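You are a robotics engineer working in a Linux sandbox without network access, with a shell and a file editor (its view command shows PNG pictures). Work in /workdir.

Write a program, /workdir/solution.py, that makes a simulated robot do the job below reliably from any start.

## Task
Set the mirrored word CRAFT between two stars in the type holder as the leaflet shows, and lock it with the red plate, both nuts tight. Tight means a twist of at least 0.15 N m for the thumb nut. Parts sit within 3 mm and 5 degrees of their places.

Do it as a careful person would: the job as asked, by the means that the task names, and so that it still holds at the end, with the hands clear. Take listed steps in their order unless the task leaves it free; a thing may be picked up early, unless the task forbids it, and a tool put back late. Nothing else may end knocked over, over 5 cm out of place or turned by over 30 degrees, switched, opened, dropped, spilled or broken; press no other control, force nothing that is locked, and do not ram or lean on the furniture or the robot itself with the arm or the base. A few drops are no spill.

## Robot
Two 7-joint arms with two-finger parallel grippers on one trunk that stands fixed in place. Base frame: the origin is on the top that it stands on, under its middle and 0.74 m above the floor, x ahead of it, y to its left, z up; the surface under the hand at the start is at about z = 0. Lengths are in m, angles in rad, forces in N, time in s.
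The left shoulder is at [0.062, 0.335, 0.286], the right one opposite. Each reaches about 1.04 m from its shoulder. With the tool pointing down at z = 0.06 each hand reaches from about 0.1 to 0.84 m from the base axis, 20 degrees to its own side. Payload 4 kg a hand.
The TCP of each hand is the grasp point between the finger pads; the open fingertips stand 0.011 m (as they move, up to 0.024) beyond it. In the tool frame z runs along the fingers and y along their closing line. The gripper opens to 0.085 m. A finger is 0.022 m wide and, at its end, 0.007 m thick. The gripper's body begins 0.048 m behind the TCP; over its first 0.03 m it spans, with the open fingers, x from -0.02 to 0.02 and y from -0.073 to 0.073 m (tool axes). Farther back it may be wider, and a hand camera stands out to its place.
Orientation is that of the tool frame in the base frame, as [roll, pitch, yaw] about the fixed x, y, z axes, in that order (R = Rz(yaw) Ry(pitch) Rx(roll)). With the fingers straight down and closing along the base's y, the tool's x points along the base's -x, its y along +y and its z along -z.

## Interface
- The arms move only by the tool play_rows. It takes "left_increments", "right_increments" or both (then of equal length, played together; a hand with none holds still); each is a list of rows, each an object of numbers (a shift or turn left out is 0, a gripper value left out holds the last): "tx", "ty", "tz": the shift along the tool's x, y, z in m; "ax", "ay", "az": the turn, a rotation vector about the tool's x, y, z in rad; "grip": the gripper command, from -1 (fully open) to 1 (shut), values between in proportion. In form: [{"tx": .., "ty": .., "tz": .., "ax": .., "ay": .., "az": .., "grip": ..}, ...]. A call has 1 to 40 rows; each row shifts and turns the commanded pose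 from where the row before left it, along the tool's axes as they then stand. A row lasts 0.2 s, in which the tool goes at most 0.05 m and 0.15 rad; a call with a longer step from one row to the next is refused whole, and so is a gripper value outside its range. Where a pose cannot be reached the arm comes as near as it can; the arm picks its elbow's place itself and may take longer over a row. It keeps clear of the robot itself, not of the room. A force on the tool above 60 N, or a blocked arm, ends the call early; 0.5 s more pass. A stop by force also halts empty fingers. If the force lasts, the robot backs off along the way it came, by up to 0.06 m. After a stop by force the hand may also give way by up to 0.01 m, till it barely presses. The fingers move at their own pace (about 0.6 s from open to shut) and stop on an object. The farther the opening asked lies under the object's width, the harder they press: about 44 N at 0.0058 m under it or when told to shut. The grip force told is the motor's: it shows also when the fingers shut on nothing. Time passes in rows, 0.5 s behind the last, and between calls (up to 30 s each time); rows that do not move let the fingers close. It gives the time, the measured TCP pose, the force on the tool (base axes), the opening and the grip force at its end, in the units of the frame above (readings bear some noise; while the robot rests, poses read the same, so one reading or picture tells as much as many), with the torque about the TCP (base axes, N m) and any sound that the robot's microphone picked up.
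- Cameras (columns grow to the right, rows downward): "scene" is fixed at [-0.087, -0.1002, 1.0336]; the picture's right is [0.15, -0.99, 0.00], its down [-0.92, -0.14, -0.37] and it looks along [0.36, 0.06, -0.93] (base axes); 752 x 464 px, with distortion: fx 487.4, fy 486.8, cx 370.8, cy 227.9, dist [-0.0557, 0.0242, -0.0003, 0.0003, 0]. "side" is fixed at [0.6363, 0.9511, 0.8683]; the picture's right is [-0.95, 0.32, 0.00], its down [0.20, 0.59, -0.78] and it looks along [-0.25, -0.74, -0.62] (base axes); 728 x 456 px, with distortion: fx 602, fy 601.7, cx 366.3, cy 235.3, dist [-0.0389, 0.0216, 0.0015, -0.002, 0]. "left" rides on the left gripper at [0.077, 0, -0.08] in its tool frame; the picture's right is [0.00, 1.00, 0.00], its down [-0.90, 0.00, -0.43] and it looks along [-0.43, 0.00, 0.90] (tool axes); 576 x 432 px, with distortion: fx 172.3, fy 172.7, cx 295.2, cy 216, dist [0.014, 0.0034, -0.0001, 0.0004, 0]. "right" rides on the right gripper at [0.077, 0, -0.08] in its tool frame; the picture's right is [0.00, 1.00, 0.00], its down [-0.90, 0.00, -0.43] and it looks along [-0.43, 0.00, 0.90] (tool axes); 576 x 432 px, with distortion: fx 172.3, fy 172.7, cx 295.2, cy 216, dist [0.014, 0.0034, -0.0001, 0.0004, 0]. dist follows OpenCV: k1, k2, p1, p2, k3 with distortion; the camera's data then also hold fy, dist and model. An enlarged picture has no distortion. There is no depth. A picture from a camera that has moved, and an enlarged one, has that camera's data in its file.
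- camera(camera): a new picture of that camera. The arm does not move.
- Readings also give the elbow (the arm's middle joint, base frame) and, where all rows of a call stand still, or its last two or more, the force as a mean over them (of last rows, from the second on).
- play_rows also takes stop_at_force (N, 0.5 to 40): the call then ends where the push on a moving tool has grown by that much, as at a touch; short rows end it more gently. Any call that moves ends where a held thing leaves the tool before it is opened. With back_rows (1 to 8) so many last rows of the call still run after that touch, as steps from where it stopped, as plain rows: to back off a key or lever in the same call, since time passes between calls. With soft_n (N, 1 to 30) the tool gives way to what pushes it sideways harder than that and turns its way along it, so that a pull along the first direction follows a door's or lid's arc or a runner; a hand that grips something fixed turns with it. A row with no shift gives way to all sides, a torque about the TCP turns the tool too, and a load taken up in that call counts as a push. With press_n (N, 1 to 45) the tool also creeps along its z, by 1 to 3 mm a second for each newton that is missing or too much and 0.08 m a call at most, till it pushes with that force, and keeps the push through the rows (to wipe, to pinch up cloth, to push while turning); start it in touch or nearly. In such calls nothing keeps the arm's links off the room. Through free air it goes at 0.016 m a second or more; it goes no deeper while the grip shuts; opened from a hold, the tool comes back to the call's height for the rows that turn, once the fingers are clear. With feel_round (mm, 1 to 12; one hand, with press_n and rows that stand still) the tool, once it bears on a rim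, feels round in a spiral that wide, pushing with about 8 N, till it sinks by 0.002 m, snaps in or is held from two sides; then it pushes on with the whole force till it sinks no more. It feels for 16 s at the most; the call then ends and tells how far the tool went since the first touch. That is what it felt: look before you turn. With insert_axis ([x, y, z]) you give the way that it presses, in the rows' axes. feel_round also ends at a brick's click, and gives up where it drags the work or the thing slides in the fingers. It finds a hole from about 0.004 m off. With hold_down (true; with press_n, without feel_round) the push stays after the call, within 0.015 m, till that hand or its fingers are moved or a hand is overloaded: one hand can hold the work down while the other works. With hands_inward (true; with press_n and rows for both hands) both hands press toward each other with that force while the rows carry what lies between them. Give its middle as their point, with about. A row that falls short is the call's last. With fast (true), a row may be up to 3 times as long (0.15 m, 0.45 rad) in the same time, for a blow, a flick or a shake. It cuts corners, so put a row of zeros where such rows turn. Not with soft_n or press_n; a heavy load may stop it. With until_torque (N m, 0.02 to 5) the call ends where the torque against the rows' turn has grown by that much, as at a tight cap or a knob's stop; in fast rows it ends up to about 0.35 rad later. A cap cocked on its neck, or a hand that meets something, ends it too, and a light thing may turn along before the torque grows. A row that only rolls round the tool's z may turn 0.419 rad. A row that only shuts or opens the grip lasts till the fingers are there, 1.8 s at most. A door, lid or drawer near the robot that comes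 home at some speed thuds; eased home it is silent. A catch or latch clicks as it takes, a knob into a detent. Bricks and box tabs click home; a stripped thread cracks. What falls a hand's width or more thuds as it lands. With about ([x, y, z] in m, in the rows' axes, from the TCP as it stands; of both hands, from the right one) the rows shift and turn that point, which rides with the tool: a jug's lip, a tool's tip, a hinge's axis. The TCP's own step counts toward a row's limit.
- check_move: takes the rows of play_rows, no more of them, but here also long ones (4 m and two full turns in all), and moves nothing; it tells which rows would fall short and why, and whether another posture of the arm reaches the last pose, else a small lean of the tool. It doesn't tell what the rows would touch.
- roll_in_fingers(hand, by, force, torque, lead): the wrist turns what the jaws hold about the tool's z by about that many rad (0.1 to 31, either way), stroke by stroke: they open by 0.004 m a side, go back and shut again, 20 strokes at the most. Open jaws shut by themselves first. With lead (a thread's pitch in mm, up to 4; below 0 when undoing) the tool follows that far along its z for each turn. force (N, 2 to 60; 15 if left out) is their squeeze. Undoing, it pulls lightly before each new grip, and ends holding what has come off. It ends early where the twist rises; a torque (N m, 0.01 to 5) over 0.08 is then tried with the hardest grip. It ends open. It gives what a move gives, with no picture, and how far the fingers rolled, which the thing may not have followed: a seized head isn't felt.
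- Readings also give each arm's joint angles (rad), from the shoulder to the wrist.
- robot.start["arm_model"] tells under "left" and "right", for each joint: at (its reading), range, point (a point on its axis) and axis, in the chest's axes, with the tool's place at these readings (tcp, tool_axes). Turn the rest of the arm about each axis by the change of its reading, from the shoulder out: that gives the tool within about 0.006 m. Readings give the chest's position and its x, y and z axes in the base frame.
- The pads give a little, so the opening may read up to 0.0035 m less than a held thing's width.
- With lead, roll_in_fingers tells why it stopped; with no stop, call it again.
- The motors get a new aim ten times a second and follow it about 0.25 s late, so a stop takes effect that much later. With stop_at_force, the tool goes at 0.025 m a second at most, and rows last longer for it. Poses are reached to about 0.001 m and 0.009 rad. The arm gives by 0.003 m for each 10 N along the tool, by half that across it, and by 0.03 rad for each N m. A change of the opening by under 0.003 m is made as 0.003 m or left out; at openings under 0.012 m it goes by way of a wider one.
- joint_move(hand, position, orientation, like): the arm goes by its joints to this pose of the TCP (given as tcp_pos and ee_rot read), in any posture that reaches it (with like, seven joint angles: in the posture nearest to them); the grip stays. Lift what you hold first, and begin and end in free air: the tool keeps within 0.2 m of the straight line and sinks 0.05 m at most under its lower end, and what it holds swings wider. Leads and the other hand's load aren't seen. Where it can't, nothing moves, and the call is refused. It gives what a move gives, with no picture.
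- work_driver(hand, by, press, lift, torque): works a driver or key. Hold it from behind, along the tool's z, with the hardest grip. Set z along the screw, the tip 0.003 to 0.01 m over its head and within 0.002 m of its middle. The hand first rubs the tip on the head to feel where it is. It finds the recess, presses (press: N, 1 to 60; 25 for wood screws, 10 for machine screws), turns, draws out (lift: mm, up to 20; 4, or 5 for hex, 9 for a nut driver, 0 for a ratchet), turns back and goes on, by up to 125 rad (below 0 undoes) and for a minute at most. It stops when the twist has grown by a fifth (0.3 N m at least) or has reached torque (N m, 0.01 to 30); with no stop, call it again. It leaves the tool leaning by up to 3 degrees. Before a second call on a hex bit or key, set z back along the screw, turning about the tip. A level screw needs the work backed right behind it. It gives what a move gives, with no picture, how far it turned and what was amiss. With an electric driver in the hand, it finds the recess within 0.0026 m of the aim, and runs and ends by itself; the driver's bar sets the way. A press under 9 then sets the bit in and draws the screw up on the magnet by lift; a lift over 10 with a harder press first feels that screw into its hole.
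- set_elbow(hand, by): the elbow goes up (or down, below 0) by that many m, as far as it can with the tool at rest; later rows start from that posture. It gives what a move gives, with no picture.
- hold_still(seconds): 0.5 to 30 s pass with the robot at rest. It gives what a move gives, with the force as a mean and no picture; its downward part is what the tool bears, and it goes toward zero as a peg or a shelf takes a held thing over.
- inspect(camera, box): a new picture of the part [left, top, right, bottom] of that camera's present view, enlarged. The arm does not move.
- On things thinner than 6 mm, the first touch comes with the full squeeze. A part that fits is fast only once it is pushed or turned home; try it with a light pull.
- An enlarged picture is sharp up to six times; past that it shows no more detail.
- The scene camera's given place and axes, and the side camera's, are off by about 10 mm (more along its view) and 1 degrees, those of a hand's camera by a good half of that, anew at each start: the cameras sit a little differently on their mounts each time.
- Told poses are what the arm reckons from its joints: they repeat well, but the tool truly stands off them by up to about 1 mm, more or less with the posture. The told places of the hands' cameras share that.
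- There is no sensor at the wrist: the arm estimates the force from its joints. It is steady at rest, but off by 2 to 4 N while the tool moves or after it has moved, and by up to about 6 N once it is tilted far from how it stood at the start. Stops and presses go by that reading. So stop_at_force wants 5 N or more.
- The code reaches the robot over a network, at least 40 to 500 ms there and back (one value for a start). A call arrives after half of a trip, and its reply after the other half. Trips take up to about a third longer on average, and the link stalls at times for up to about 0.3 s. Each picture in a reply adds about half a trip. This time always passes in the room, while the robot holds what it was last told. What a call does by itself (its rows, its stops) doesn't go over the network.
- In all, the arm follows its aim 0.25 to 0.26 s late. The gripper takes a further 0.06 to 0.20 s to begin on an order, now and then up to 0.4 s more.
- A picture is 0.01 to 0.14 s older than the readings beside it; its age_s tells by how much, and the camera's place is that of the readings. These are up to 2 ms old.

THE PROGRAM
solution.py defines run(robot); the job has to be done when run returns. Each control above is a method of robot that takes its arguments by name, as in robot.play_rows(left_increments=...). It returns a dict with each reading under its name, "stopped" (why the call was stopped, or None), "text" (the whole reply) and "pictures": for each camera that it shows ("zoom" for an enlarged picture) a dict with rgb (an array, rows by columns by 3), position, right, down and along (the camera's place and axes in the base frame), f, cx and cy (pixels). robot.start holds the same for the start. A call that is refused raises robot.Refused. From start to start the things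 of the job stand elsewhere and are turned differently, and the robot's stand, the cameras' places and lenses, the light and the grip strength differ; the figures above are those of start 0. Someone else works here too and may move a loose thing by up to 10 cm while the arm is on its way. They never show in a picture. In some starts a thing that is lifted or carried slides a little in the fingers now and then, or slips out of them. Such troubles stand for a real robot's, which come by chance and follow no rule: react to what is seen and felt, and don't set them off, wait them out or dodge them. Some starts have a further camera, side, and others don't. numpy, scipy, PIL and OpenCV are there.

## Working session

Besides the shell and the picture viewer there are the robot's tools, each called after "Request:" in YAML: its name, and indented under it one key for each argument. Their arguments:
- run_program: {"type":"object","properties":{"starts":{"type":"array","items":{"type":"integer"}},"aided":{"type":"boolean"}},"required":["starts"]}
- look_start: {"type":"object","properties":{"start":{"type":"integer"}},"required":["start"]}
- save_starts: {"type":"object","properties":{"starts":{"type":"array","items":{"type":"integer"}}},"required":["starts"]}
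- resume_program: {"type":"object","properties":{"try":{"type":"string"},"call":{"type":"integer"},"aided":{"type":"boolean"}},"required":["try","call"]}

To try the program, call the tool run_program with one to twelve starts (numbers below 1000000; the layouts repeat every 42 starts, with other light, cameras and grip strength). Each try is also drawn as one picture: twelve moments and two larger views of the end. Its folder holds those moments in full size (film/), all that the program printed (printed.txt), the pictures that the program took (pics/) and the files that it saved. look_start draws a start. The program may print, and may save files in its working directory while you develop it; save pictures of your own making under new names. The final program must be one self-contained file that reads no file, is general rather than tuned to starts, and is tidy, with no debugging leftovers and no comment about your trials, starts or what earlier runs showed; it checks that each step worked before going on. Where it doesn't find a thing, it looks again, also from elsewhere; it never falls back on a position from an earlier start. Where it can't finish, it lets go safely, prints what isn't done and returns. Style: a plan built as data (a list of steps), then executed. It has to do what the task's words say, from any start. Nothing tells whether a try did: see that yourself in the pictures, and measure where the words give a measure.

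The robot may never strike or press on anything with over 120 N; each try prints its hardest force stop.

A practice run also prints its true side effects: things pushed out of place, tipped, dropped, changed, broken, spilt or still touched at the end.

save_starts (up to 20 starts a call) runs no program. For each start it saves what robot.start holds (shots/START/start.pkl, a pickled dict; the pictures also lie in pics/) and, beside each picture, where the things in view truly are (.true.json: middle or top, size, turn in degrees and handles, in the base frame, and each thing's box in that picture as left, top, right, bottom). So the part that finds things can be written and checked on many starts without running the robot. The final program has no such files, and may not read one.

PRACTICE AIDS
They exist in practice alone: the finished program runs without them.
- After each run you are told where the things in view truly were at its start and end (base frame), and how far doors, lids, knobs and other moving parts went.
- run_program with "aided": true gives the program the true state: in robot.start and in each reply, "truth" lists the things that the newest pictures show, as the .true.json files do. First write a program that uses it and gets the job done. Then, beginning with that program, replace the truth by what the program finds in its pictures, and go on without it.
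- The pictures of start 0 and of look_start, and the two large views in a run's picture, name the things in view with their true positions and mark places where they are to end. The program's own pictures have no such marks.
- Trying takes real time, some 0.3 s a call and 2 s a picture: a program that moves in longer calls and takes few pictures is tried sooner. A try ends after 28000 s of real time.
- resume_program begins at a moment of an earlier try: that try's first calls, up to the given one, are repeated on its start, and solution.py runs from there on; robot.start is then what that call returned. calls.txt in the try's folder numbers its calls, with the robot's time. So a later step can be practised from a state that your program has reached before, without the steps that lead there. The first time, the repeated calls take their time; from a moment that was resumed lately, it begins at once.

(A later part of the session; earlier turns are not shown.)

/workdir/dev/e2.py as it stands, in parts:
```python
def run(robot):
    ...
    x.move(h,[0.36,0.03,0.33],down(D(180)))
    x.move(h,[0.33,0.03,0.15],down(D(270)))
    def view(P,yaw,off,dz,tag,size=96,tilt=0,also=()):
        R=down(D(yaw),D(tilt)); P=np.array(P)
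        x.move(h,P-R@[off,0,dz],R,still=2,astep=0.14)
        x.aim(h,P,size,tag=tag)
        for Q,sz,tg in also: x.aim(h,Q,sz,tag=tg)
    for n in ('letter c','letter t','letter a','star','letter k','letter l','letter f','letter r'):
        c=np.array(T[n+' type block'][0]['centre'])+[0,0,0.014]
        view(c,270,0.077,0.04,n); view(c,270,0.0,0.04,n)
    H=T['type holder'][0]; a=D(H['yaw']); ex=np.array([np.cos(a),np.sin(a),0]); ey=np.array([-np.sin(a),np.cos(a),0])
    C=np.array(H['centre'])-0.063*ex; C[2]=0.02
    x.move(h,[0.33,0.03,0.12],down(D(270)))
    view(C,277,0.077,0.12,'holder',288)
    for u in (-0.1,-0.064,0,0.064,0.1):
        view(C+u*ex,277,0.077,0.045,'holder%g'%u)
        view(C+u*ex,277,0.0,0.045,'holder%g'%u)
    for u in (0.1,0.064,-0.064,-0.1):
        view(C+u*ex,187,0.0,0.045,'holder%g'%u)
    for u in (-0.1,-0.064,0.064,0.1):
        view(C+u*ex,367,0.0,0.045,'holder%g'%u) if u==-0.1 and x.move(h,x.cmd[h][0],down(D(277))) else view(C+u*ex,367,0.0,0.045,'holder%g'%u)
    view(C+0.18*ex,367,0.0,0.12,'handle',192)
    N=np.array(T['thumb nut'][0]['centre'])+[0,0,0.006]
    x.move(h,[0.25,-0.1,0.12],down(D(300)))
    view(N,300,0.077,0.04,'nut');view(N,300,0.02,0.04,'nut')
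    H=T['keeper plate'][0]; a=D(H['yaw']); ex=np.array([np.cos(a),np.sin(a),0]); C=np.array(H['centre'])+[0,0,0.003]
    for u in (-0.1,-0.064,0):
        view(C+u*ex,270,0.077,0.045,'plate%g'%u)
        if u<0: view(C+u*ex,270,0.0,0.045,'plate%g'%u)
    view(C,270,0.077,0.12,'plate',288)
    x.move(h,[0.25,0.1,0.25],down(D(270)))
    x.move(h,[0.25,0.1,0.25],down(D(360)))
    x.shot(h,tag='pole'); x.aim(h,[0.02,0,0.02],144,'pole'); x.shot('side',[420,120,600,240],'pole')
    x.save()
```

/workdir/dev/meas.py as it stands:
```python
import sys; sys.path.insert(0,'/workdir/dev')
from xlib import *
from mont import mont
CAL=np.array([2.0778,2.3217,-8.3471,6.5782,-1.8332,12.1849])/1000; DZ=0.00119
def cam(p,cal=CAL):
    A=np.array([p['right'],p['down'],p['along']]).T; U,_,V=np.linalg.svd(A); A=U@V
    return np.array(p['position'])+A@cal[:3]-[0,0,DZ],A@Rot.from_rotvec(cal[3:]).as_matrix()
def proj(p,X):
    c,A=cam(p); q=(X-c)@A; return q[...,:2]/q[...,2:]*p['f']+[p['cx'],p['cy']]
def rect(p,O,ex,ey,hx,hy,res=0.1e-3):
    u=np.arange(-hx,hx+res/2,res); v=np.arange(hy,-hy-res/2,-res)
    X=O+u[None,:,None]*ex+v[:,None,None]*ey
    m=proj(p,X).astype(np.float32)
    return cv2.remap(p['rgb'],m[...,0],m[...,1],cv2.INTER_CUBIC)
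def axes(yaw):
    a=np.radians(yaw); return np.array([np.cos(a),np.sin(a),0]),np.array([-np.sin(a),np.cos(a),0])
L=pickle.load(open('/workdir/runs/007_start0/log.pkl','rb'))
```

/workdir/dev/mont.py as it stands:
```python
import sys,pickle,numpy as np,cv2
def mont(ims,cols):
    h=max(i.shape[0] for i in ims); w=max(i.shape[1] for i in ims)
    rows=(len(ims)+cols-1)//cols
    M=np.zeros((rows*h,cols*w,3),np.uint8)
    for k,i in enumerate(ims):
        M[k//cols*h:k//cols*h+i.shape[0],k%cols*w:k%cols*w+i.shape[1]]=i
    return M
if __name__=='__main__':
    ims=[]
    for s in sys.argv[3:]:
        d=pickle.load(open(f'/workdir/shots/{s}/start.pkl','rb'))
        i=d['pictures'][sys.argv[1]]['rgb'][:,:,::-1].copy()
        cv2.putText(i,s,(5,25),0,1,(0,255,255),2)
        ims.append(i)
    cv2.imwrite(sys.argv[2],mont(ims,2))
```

View /workdir/v/a.png

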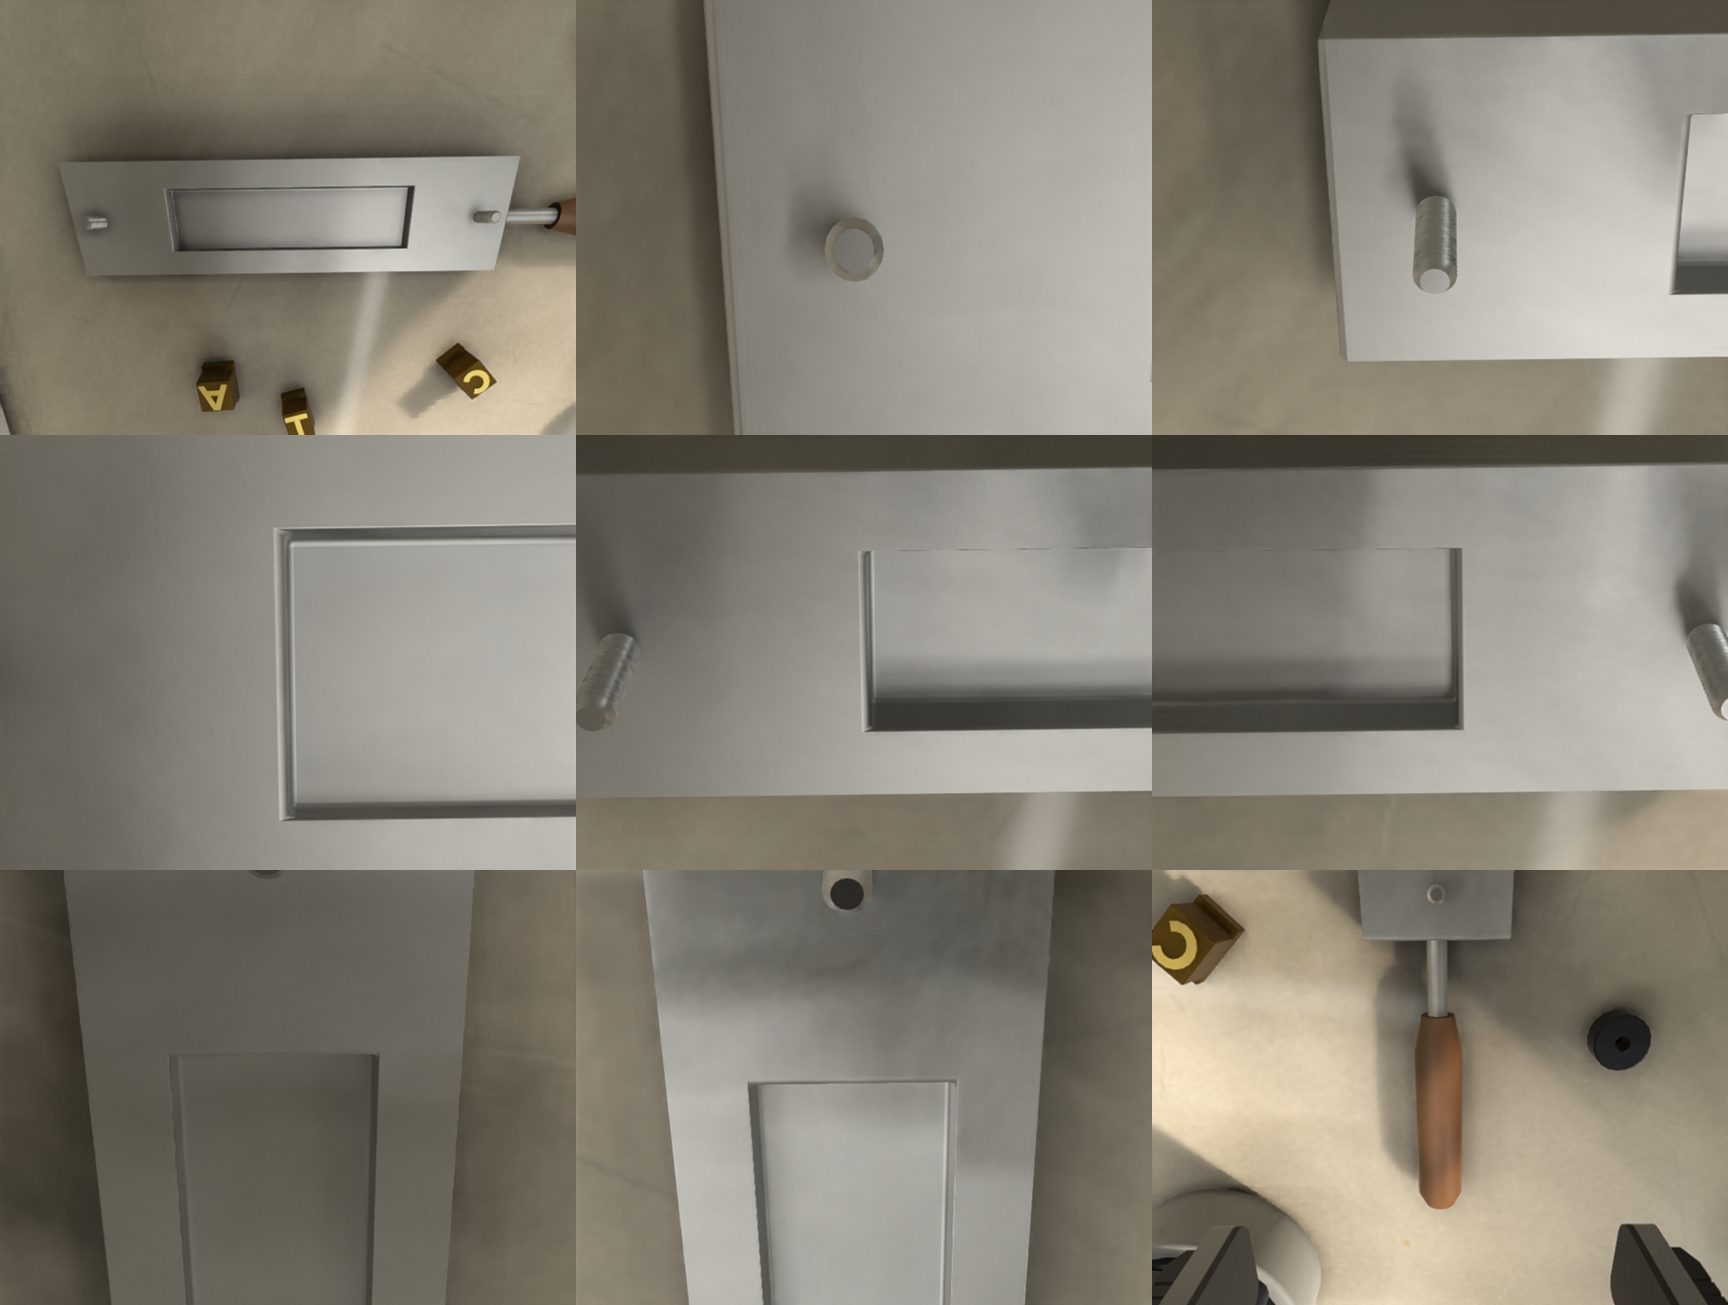

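View /workdir/v/b.png

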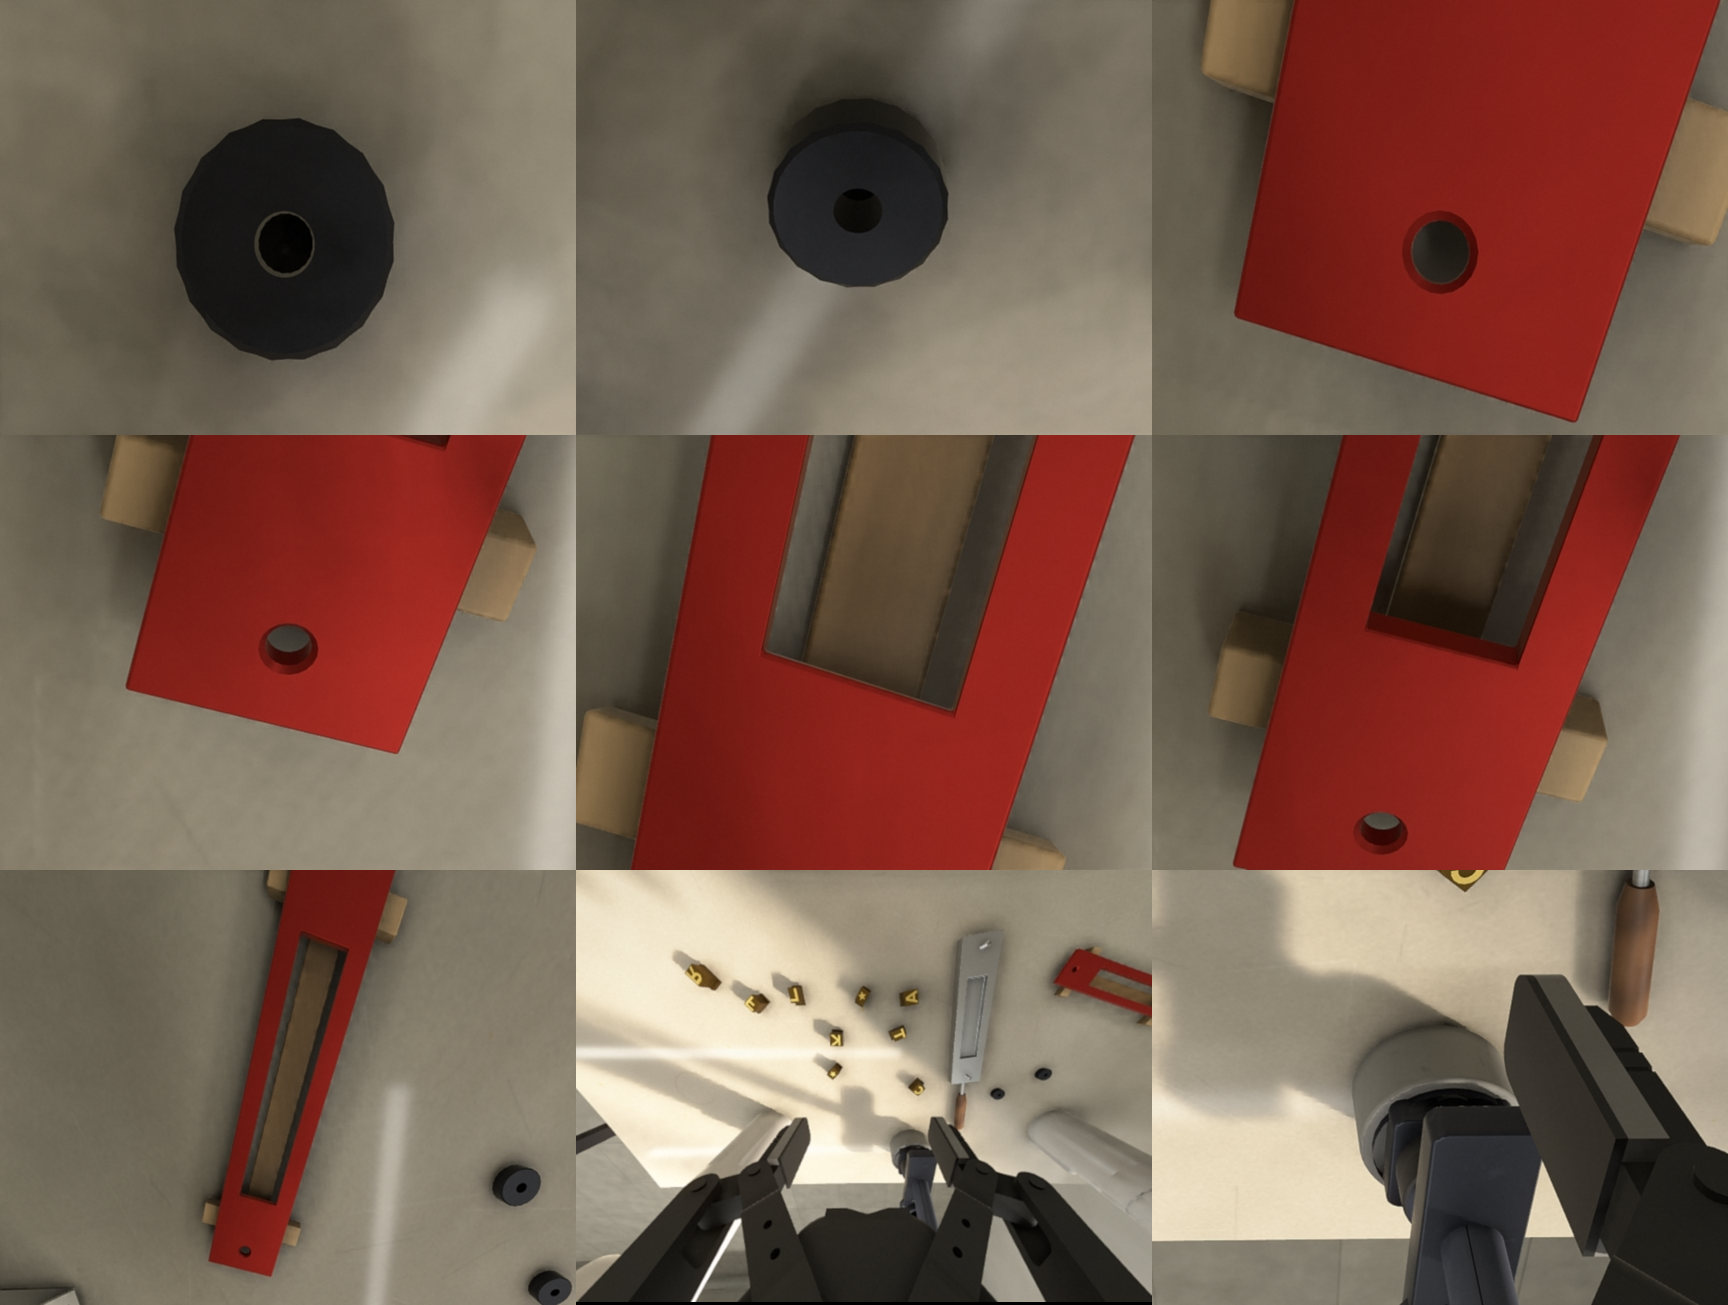

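```bash
cd /workdir; python3 - <<'E'
import sys; sys.path.insert(0,'/workdir/dev')
from meas import *
from scipy.signal import find_peaks
from scipy import ndimage as ndi
ex,ey=axes(-172.8); O=np.array([0.239,-0.086,0.02])-0.063*ex
def prof(i,c,axis,span,along,z=0.02,O=O,ex=ex,ey=ey,thr=1.0):
    o=O+c[0]*1e-3*ex+c[1]*1e-3*ey; o[2]=z
    a,b=(ex,ey) if axis==0 else (ey,ex)
    im=rect(L[i]['pic'],o,a,b,span*1e-3,along*1e-3,0.05e-3).astype(float)
    p=im.mean(0); g=ndi.gaussian_filter1d(p,1.5,axis=0,order=1)*2
    m=np.linalg.norm(g,axis=1)/1.73; k,_=find_peaks(m,height=thr)
    cc=cam(L[i]['pic'])[0]-O
    print(i,'axis',axis,'cam %.0f %.0f %.0f'%(cc@ex*1e3,cc@ey*1e3,cc[2]*1e3),' '.join('%.2f(%+.0f)'%(c[axis]-span+j*.05,g[j].mean()) for j in k))
print('slot -end');
for i in (19,20,29,32): prof(i,(-65,0),0,8,5)
print('slot +end')
for i in (23,24,28,33): prof(i,(65,0),0,8,5)
print('slot sides')
for i in (19,20,21,22,23,24): prof(i,({19:-55,20:-55,21:0,22:0,23:55,24:55}[i],0),1,20,5)
print('outer sides')
for i,u in ((20,-60),(22,0),(24,60),(29,-64),(32,-64),(28,64),(33,64)): prof(i,(u,-28),1,6,5); prof(i,(u,28),1,6,5)
print('ends')
for i in (17,18,30,31): prof(i,(-116,12),0,6,4)
for i in (25,26,27,34): prof(i,(116,12),0,6,4)
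print('side face');prof(16,(0,28),1,30,5);prof(18,(-100,35),1,14,3)
print('studs')
for i,u in ((17,-100),(25,100)):
    prof(i,(u,0),0,6,.3,z=0.038);prof(i,(u,0),1,6,.3,z=0.038)
ims=[]
for i,u in ((17,-100),(18,-100),(30,-100),(31,-100),(25,100),(26,100),(27,100),(34,100)):
    o=O+u*1e-3*ex; o[2]=0.038
    im=rect(L[i]['pic'],o,ex,ey,0.006,0.006,0.05e-3)[:,:,::-1].copy(); cv2.circle(im,(120,120),60,(0,255,0),1); cv2.circle(im,(120,120),40,(0,255,0),1); ims.append(im)
cv2.imwrite('v/a.png',mont(ims,4))
E
```

```text
slot -end
19 axis 0 cam -60 2 134 -62.70(+14) -62.35(-9) -61.95(-12) -61.55(+4) -61.30(-6) -60.90(+18) -60.45(-12)
20 axis 0 cam -60 79 134 -63.40(+10) -63.00(-9) -62.65(-14) -62.20(+6) -61.95(-9) -61.55(+21) -61.10(-8)
29 axis 0 cam 16 -2 134 -63.55(+12) -62.75(-8) -58.65(-2) -58.10(+11) -57.45(-15)
32 axis 0 cam -141 2 134 -63.65(+2) -63.00(-10) -62.60(+14) -62.25(-1)
slot +end
23 axis 0 cam 67 1 134 66.85(-8) 67.25(-7) 67.60(+6) 68.15(-7) 68.50(+9) 69.25(+18)
24 axis 0 cam 68 78 134 66.95(-13) 67.70(-2) 68.00(+7) 68.70(+20) 69.15(-2)
28 axis 0 cam 144 -3 134 68.60(+2)
33 axis 0 cam -13 2 134 62.55(-5) 63.05(+4) 63.85(-4) 65.00(+1) 66.25(+1) 67.75(+6) 68.70(+13) 69.10(-3)
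slot sides
19 axis 1 cam -60 2 134 -16.15(-1) -15.65(-29) -14.15(+3) -13.55(+12) -12.90(+2) -11.95(+1) 13.95(+12) 14.45(-26) 15.65(+42) 15.90(-11)
20 axis 1 cam -60 79 134 -16.35(+1) -15.85(-28) -10.60(+2) -9.65(+4) -8.55(+2) -7.60(+2) -6.80(+1) -4.80(+1) 15.25(-4) 15.50(+3)
21 axis 1 cam 3 1 134 -15.70(-26) -14.25(+4) -13.65(+10) -12.95(+2) 13.85(+12) 14.35(-25) 14.85(+2) 15.00(+2) 15.65(+34) 15.85(-10)
22 axis 1 cam 4 79 134 -15.60(-27) -14.95(-1) -10.50(+4) -9.85(-1) -9.30(+3) -8.30(+2) -7.75(+2) -7.25(+2) -4.15(+1) -3.40(+1) 15.45(-4) 15.75(+5)
23 axis 1 cam 67 1 134 -15.75(-15) -14.35(+4) -13.65(+5) -13.00(+1) 13.85(+10) 14.35(-19) 14.75(+2) 15.15(+1) 15.65(+19) 15.90(-10)
24 axis 1 cam 68 78 134 -15.30(-25) -14.70(-1) -10.25(+3) -9.60(-1) -9.10(+2) -8.10(+2) -7.05(+2) -6.35(+1) -2.00(+1) 15.75(-4) 16.05(+3)
outer sides
20 axis 1 cam -60 79 134 -28.05(+19) -27.60(-1)
20 axis 1 cam -60 79 134 27.00(-1) 27.55(-16) 32.85(-25)
22 axis 1 cam 4 79 134 -28.15(-1) -27.75(+18) -27.30(-1)
22 axis 1 cam 4 79 134 27.75(-17) 32.75(-22)
24 axis 1 cam 68 78 134 -27.45(+17) -27.05(-1)
24 axis 1 cam 68 78 134 28.00(-14) 28.45(-8) 29.50(+1) 30.55(+1) 32.90(-20)
29 axis 1 cam 16 -2 134 -27.85(+9)
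29 axis 1 cam 16 -2 134 28.25(-14)
32 axis 1 cam -141 2 134 -28.40(-1) -28.05(+22) -27.70(-1)
32 axis 1 cam -141 2 134 27.65(-17)
28 axis 1 cam 144 -3 134 -27.85(+8)
28 axis 1 cam 144 -3 134 28.25(-12)
33 axis 1 cam -13 2 134 -28.05(+22) -27.70(-1)
33 axis 1 cam -13 2 134 27.85(-19)
ends
17 axis 0 cam -97 2 134 -117.80(-2) -114.85(-1) -114.50(+19) -113.70(-3) -113.40(+6) -112.90(+1)
18 axis 0 cam -96 79 134 -117.75(-1) -117.25(-1) -116.50(-1) -115.15(+17) -114.50(-1) -114.05(+9)
30 axis 0 cam -20 -3 134 -115.05(+8) -114.60(-3)
31 axis 0 cam -177 3 134 -115.15(+9) -114.30(-2) -113.85(+3)
25 axis 0 cam 104 1 134 121.10(-13) 121.55(-6)
26 axis 0 cam 103 78 134 119.70(+2) 120.25(-16) 120.75(-12) 121.10(+1)
27 axis 0 cam 179 -3 134 119.50(+16) 120.30(-9)
34 axis 0 cam 23 2 134 120.30(-10)
side face
16 axis 1 cam 3 1 209 14.00(+4) 14.85(-9) 15.80(+9) 16.40(-2) 28.20(-11) 29.30(+2) 30.25(+1)
18 axis 1 cam -96 79 134 27.55(-18) 28.10(-3) 32.85(+1) 33.10(-33)
studs
17 axis 0 cam -97 2 134 -105.85(-1) -105.60(-2) -105.15(-1) -102.25(-2) -101.90(-1) -101.60(+11) -101.30(-1) -100.90(-3) -100.60(+3) -96.60(-12) -96.25(+3) -95.60(+24)
17 axis 1 cam -97 2 134 -2.70(-7) -1.90(-3) -1.55(+2) -1.25(+1) 1.55(-2) 1.85(+2) 2.20(-2) 2.55(-4) 3.00(+3) 4.05(+2) 4.35(+1) 4.80(+1)
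25 axis 0 cam 104 1 134 99.35(-2) 99.65(-2) 99.95(-1) 101.25(-1) 101.60(-2) 102.10(-3) 102.50(+9) 103.20(-4) 103.55(+25) 105.35(+1)
25 axis 1 cam 104 1 134 -2.15(-2) -1.80(-2) 1.35(+1) 5.05(+1)
```

View /workdir/v/a.png

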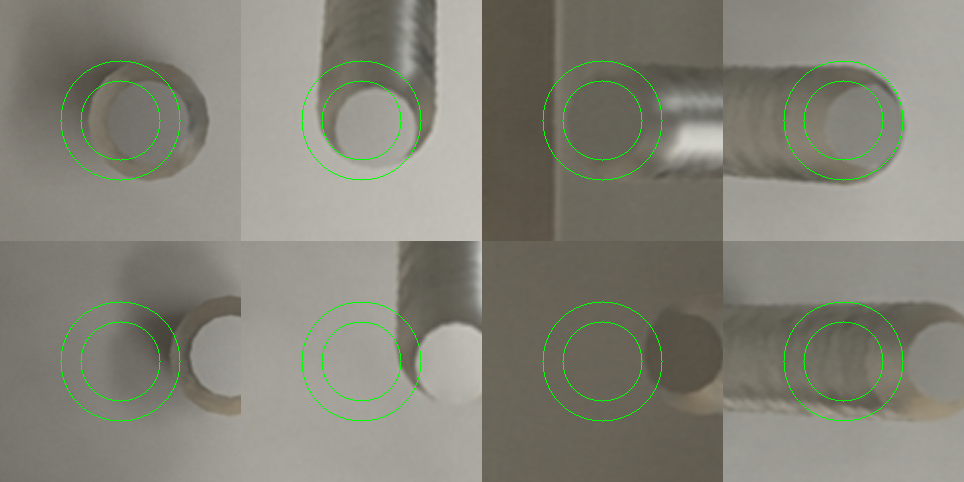

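```bash
cd /workdir; cat >> dev/meas.py <<'E'
from scipy.signal import find_peaks
from scipy import ndimage as ndi
def prof(i,O,ex,ey,c,axis,span,along,z,thr=1.5,LL=None):
    LL=LL or L
    o=O+c[0]*1e-3*ex+c[1]*1e-3*ey; o[2]=z
    a,b=(ex,ey) if axis==0 else (ey,ex)
    im=rect(LL[i]['pic'],o,a,b,span*1e-3,along*1e-3,0.05e-3).astype(float)
    p=im.mean(0); g=ndi.gaussian_filter1d(p,1.5,axis=0,order=1)*2
    m=np.linalg.norm(g,axis=1)/1.73; k,_=find_peaks(m,height=thr)
    cc=cam(LL[i]['pic'])[0]-O
    print(i,'axis',axis,'cam %.0f %.0f %.0f'%(cc@ex*1e3,cc@ey*1e3,(cc[2]+O[2]-z)*1e3),' '.join('%.2f(%+.0f)'%(c[axis]-span+j*.05,g[j].mean()) for j in k))
TR={}
for t in L[0]['truth']: TR.setdefault(t['name'].replace(' type block',''),t)
E
python3 - <<'E'
import sys; sys.path.insert(0,'/workdir/dev')
from meas import *
import json
TR={}
for t in json.load(open('shots/0/pics/000_scene.true.json'))['things']: TR.setdefault(t['name'].replace(' type block',''),t)
ims=[]
for i in range(0,16,2):
    t=TR[L[i]['tag']]; ex,ey=axes(t['yaw']); O=np.array(t['centre']);O[2]=0.028
    im=rect(L[i]['pic'],O,ex,ey,0.014,0.018,0.1e-3)[:,:,::-1].copy(); ims.append(im)
    print(L[i]['tag'],t['size']); prof(i,O,ex,ey,(0,10.),0,14,.3,0.0265,4); prof(i,O,ex,ey,(5,0),1,18,1,0.0265,4)
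cv2.imwrite('v/a.png',mont(ims,4))
t=TR['keeper plate']; ex,ey=axes(t['yaw']); O=np.array(t['centre'])
print('plate')
for i in (38,39): prof(i,O,ex,ey,(-106,0),0,14,.3,0.018);prof(i,O,ex,ey,(-102,0),1,26,.3,0.018)
for i in (40,41): prof(i,O,ex,ey,(-66,0),0,6,3,0.018);prof(i,O,ex,ey,(-60,0),1,26,2,0.018)
prof(42,O,ex,ey,(0,0),1,26,2,0.018);prof(43,O,ex,ey,(0,0),0,120,.5,0.018,1)
prof(39,O,ex,ey,(-85,27),0,14,1,0.012); prof(39,O,ex,ey,(-85,27),1,10,1,0.012)
t=TR['thumb nut']; O=np.array(t['centre']); ex,ey=axes(0)
for i in (36,37): prof(i,O,ex,ey,(0,0),0,16,.3,0.012);prof(i,O,ex,ey,(0,0),1,16,.3,0.012)
E
```

```text
letter c [0.019, 0.03, 0.028]
0 axis 0 cam 2 -1 130 -7.25(-12) 9.35(+30)
0 axis 1 cam 2 -1 130 -14.30(-38) -14.05(+4) -12.30(+5) -12.10(-7) -11.90(+4) -8.95(+9) -8.65(+9) -8.10(+5) -7.75(+4) 6.15(-7) 6.55(-8) 9.25(-4) 9.65(+5) 9.85(-6) 11.95(+35)
letter t [0.018, 0.03, 0.028]
2 axis 0 cam 2 -0 130 -7.35(-12) 10.55(+17)
2 axis 1 cam 2 -0 130 -13.50(-20) -13.25(+5) -11.55(+5) -11.35(-6) -11.10(+4) 5.05(+45) 8.65(-46) 10.05(-5) 12.75(+16)
letter a [0.022, 0.03, 0.028]
4 axis 0 cam -2 -0 130 -12.20(-20) -11.90(+5) 9.75(+20)
4 axis 1 cam -2 -0 130 -13.20(-20) -9.15(+34) 10.75(-5) 11.00(+4) 12.85(-4) 13.10(+20)
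star [0.016, 0.03, 0.028]
6 axis 0 cam -2 1 130 -9.10(-17) 6.85(+19)
6 axis 1 cam -2 1 130 -11.75(-12) -9.45(-4) 2.75(+6) 3.15(+7) 3.60(-22) 12.10(-4) 12.35(+6) 14.50(+21)
letter k [0.021, 0.03, 0.028]
8 axis 0 cam 1 -3 130 -8.60(-18) 9.75(+44)
8 axis 1 cam 1 -3 130 -14.65(-43) -14.40(+4) -12.55(+4) -12.30(-6) -12.10(+4) -10.60(+24) -4.45(+7) -4.10(+6) 1.35(-7) 1.85(-7) 7.85(-17) 9.45(+4) 9.70(-12) 11.50(+7) 11.70(-2) 12.75(+7) 13.10(+11) 13.75(+6)
letter l [0.015, 0.03, 0.028]
10 axis 0 cam 1 -2 131 -6.05(-19) 7.10(+45)
10 axis 1 cam 1 -2 131 -14.75(-43) -12.40(-4) -10.70(+45) 7.75(-44) 9.40(+6) 9.60(-13) 11.50(+22) 12.05(+7) 12.50(+7)
letter f [0.017, 0.03, 0.028]
12 axis 0 cam -3 0 130 -9.30(-39) 7.55(+12)
12 axis 1 cam -3 0 130 -13.60(-40) -11.60(+9) -11.40(-7) -9.70(+35) 8.70(-41) 10.35(+5) 10.60(-5) 12.60(+18) 14.85(+11)
letter r [0.02, 0.03, 0.028]
14 axis 0 cam 0 3 131 -9.65(-45) -2.25(+6) 4.80(+8) 8.35(-25) 10.00(-5) 10.30(+50)
14 axis 1 cam 0 3 131 -12.00(-16) -10.20(+8) -10.00(-6) -8.35(+30) -1.10(+15) 2.45(-16) 6.40(+18) 10.05(-40) 11.80(+6) 12.00(-9) 14.30(+45)
plate
38 axis 0 cam -98 -3 134 -114.80(-18) -114.50(+5) -104.80(-4) -103.65(+2) -98.10(+4) -96.90(+5)
38 axis 1 cam -98 -3 134 -24.05(-16) -23.80(+8) -23.50(-3) -6.35(-16) -5.40(+6) -5.10(-5) 1.20(-4) 2.25(+7) 19.45(-3) 19.85(+10)
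39 axis 0 cam -24 18 134 -114.90(-18) -105.45(-3) -103.80(-8) -101.70(+13) -97.45(-2) -97.00(+7)
39 axis 1 cam -24 18 134 -23.25(-20) -23.00(+7) -5.80(-14) -4.35(-3) 0.75(+2) 1.25(+2) 1.70(+3) 1.95(-1) 2.95(+6) 20.10(-5) 20.60(+15)
40 axis 0 cam -62 -4 134 -65.05(-4) -64.40(+10) -64.15(-12)
40 axis 1 cam -62 -4 134 -23.85(-15) -23.65(+7) -23.35(-3) -13.90(-14) -13.70(+5) -13.30(-2) -9.45(+2) -9.20(-5) -8.70(+5) 4.55(-5) 4.80(-5) 5.10(+2) 5.25(-4) 5.75(+5) 9.40(-7) 9.85(-3) 10.00(+7) 19.60(-4) 20.00(+10) 22.95(+2)
41 axis 0 cam 12 19 133 -65.25(-5) -64.70(-6) -61.70(-4)
41 axis 1 cam 12 19 133 -23.20(-14) -22.95(+7) -13.30(-17) -11.90(+3) -6.40(-5) 7.85(+8) 8.15(-8) 10.45(+11) 20.15(-4) 20.60(+3) 20.80(-4)
42 axis 1 cam 2 -4 134 -23.70(-19) -23.40(+8) -23.15(-3) -13.70(-11) -13.50(+6) -13.15(+3) -9.25(+3) -9.05(-1) -8.65(+3) 4.95(-6) 5.35(-2) 5.90(+6) 6.60(+2) 9.55(-14) 10.05(-5) 10.20(+2) 10.45(-2) 19.80(-3) 20.25(+11)
43 axis 0 cam 2 -4 209 -113.90(-3) -113.15(-1) -102.95(-4) -101.45(+2) -97.50(+1) -96.80(+2) -96.15(+2) -64.25(-2) -62.85(-0) -62.25(-2) 65.20(+1) 67.15(+4) 67.75(-1) 90.90(+1) 91.35(-12)
39 axis 0 cam -24 18 140 -90.80(+10) -77.70(-3) -77.25(-3) -76.60(-10)
39 axis 1 cam -24 18 140 20.05(-4) 20.55(+5) 20.80(-3) 22.90(+2) 30.20(-5) 30.65(-2)
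36 axis 0 cam -3 -2 129 -13.60(-28) -12.90(-2) -4.70(+14) -4.40(-21) 1.60(+19) 2.05(-14) 10.20(+2) 11.10(+17)
36 axis 1 cam -3 -2 129 -12.70(-20) -3.55(+9) -3.20(-13) 2.15(+15) 2.75(-10) 11.10(+2) 11.80(+18)
37 axis 0 cam 26 -51 129 -13.25(-24) -4.55(-8) 2.10(+5) 10.30(-6) 11.35(+12)
37 axis 1 cam 26 -51 129 -15.80(-3) -15.40(-5) -12.80(-2) -11.45(+2) -3.10(-8) -1.15(+3) 3.10(+7) 11.35(-2) 11.70(+32) 12.10(-2)
```

View /workdir/v/a.png

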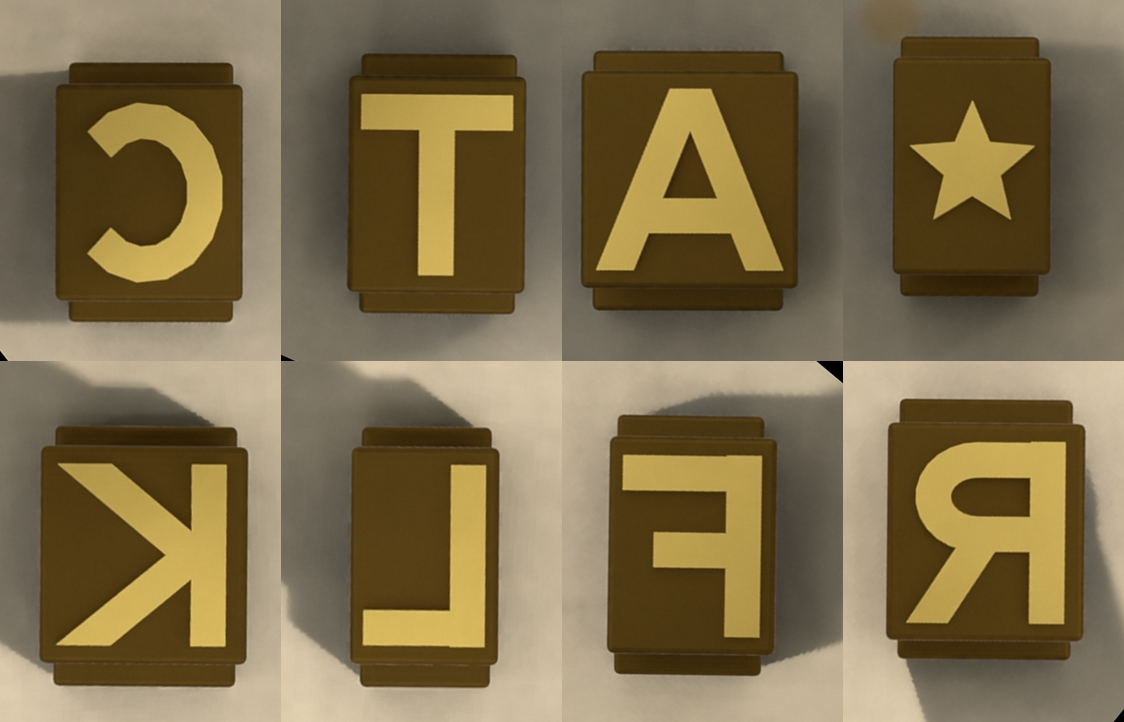

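```bash
cd /workdir; python3 - <<'E'
import sys; sys.path.insert(0,'/workdir/dev')
from meas import *
import json
TR={}
for t in json.load(open('shots/0/pics/000_scene.true.json'))['things']: TR.setdefault(t['name'].replace(' type block',''),t)
def edge(i,O,ex,ey,c,axis,z,sign,span=2.5,along=1):
    o=O+c[0]*1e-3*ex+c[1]*1e-3*ey; o[2]=z
    a,b=(ex,ey) if axis==0 else (ey,ex)
    im=rect(L[i]['pic'],o,a,b,span*1e-3,along*1e-3,0.02e-3).astype(float)
    p=im.mean(0)[:,2]; g=ndi.gaussian_filter1d(p,4,order=1)*sign
    return c[axis]-span+np.argmax(g)*.02
out={}
for i in range(0,16,2):
    t=TR[L[i]['tag']]; yaw=t['yaw']; O=np.array(t['centre']); w=t['size'][0]*1e3
    for it in range(3):
        ex,ey=axes(yaw)
        e=np.array([[edge(i,O,ex,ey,(s*w/2,y),0,0.0268,s) for s in(-1,1)] for y in (-8,8)])
        f=np.array([[edge(i,O,ex,ey,(x,s*15),1,0.0078,s) for s in(-1,1)] for x in (-5,5)])
        O=O+e.mean()*1e-3*ex+f.mean()*1e-3*ey; yaw-=np.degrees((e[1].mean()-e[0].mean())/16)
    O[2]=0.028; ex,ey=axes(yaw)
    im=rect(L[i]['pic'],O,ex,ey,0.0105,0.0105,0.02e-3).astype(float)[:,:,1]
    im[:,:int((10.5-w/2+.5)*50)]=0; im[:,int((10.5+w/2-.5)*50):]=0
    hi,lo=np.percentile(im[im>0],[95,20]); m=(im>(hi+lo)/2).astype(np.uint8)
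    cs,_=cv2.findContours(m,cv2.RETR_LIST,cv2.CHAIN_APPROX_NONE)
    print(L[i]['tag'],'w %.2f foot %.2f yaw %.2f'%(np.diff(e).mean(),np.diff(f).mean(),yaw),O*1e3)
    for c in cs:
        if cv2.contourArea(c)<3000: continue
        P=cv2.approxPolyDP(c,5,True)[:,0]; c=c[:,0].astype(float)
        idx=[int(np.argmin(np.abs(c-p).sum(1))) for p in P]; lines=[]
        for a,b in zip(idx,np.roll(idx,-1)):
            q=np.roll(c,-a,0)[:(b-a)%len(c)+1]; q=q[len(q)//6:len(q)-len(q)//6]; m0=q.mean(0); n=np.linalg.svd(q-m0,full_matrices=False)[2][-1]; lines.append(np.r_[n,-n@m0])
        C=np.array([np.cross(lines[k-1],lines[k]) for k in range(len(P))]); C=C[:,:2]/C[:,2:]
        C=np.where(np.linalg.norm(C-P,axis=1,keepdims=True)<25,C,P)
        print('   ',[(round(float(x*.02-10.5),2),round(float(10.5-y*.02),2)) for x,y in C])
# heights from side views
LL=pickle.load(open('runs/006_start0/log.pkl','rb'))
ex,ey=axes(11.0); O=np.array([0.336,0.032,0])-0.00074*ex+0.00014*ey
for j,(n,a,d) in ((2,(-ex,ey,11)),(6,(ex,ey,11)),(4,(-ey,ex,11)),(4,(-ey,ex,15))):
    for off in (0,13 if j!=4 else 5):
        im=rect(LL[j]['pic'],O+n*d*1e-3+a*off*1e-3+[0,0,.014],np.array([0,0,1.]),a,0.018,0.001,0.05e-3).astype(float)
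        g=ndi.gaussian_filter1d(im.mean(0),3,axis=0,order=1)*2; m=np.linalg.norm(g,axis=1)/1.73; k,_=find_peaks(m,height=.6)
        print(j,d,off,' '.join('%.2f(%+.1f)'%(-4+q*.05,g[q].mean()) for q in k))
E
```

```text
letter c w 18.85 foot 30.00 yaw -129.07 [168.5612   1.0585  28.    ]
    [(-1.23, 8.91), (-4.1, 7.9), (-6.15, 6.05), (-3.81, 3.46), (-2.32, 4.85), (-0.81, 5.37), (0.68, 5.19), (2.03, 4.4), (3.19, 2.88), (3.8, 0.98), (3.8, -1.09), (3.17, -3.02), (2.04, -4.48), (0.65, -5.29), (-0.83, -5.44), (-2.25, -4.97), (-3.83, -3.55), (-6.17, -6.16), (-4.11, -8.05), (-1.22, -9.05), (1.8, -8.73), (4.43, -7.19), (6.34, -4.71), (7.33, -1.68), (7.33, 1.51), (6.31, 4.6), (4.35, 7.09), (1.76, 8.59)]
letter t w 17.87 foot 30.01 yaw -157.54 [277.4582  47.7041  28.    ]
    [(7.56, 8.91), (-7.59, 8.89), (-7.61, 5.39), (-1.8, 5.37), (-1.8, -9.17), (1.64, -9.17), (1.75, -9.08), (1.74, 5.37), (7.58, 5.38)]
letter a w 21.88 foot 30.02 yaw 10.79 [334.7514  31.7675  28.    ]
    [(0.02, 4.94), (2.7, -1.71), (2.66, -1.8), (-2.69, -1.8)]
    [(-2.05, 9.18), (-9.38, -9.01), (-5.58, -9.01), (-4.07, -5.29), (4.12, -5.27), (5.63, -9.0), (9.4, -8.97), (2.08, 9.17)]
star w 15.89 foot 30.00 yaw 57.86 [337.1938 110.7608  28.    ]
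    [(-6.29, 2.11), (-2.81, -0.89), (-3.88, -5.35), (0.04, -2.96), (3.94, -5.33), (2.89, -0.89), (6.16, 1.9), (6.27, 2.1), (1.81, 2.47), (0.04, 6.72), (-1.72, 2.47)]
letter k w 20.88 foot 29.94 yaw -93.50 [268.5997 159.7428  28.    ]
    [(-8.71, 9.09), (2.19, 0.04), (-8.79, -9.06), (-3.28, -9.07), (4.75, -2.39), (4.71, -9.06), (8.25, -9.07), (8.21, 9.13), (4.74, 9.1), (4.75, 2.44), (-3.28, 9.1)]
letter l w 14.91 foot 30.02 yaw -87.47 [338.5542 219.5987  28.    ]
    [(6.05, 9.11), (2.63, 9.14), (2.57, 9.04), (2.56, -5.44), (-6.03, -5.43), (-6.11, -5.58), (-6.11, -8.92), (6.07, -9.06)]
letter f w 16.84 foot 29.98 yaw 38.10 [326.5167 287.9525  28.    ]
    [(-7.06, 9.03), (-7.05, 5.54), (3.34, 5.56), (3.34, 1.38), (-3.88, 1.4), (-3.87, -2.06), (-3.76, -2.13), (3.36, -2.11), (3.35, -8.98), (6.86, -8.97), (6.84, 9.13)]
letter r w 19.90 foot 30.02 yaw 127.43 [363.0846 359.5639  28.    ]
    [(-3.5, 3.77), (-3.17, 4.4), (-2.55, 4.94), (-1.48, 5.4), (4.41, 5.41), (4.41, 1.57), (4.31, 1.5), (-1.47, 1.5), (-2.66, 2.02), (-3.21, 2.59), (-3.47, 3.09)]
    [(7.93, 9.07), (-0.92, 8.94), (-2.31, 8.78), (-3.62, 8.36), (-4.82, 7.67), (-5.86, 6.71), (-6.58, 5.57), (-7.0, 4.24), (-7.03, 2.81), (-6.64, 1.44), (-5.92, 0.28), (-4.85, -0.77), (-3.05, -1.74), (-7.87, -9.17), (-3.71, -9.18), (0.88, -2.14), (1.06, -2.03), (4.41, -2.0), (4.4, -9.17), (7.93, -9.16)]
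2 11 0 0.90(-3.5) 25.90(-0.8) 26.80(+1.8) 28.30(-1.8)
2 11 13 -0.95(-0.7) 1.00(-4.0) 7.55(-1.2) 8.65(+1.8) 10.25(-1.8)
6 11 0 -1.80(-0.7) -0.10(-2.2) 6.85(+1.1) 25.40(+0.5)
6 11 13 -2.20(-0.7) -0.15(-5.0) 6.95(+0.5) 8.50(+0.9) 13.10(+0.6) 20.05(+0.6) 21.65(+0.6)
4 11 0 26.25(+0.6) 27.85(+1.1)
4 11 5 26.25(+0.6) 27.85(+0.8)
4 15 0 -1.10(-0.6) 0.80(-1.6) 7.45(-1.0)
4 15 5 -1.20(-0.6) 0.70(-1.7) 7.40(-0.9)
```

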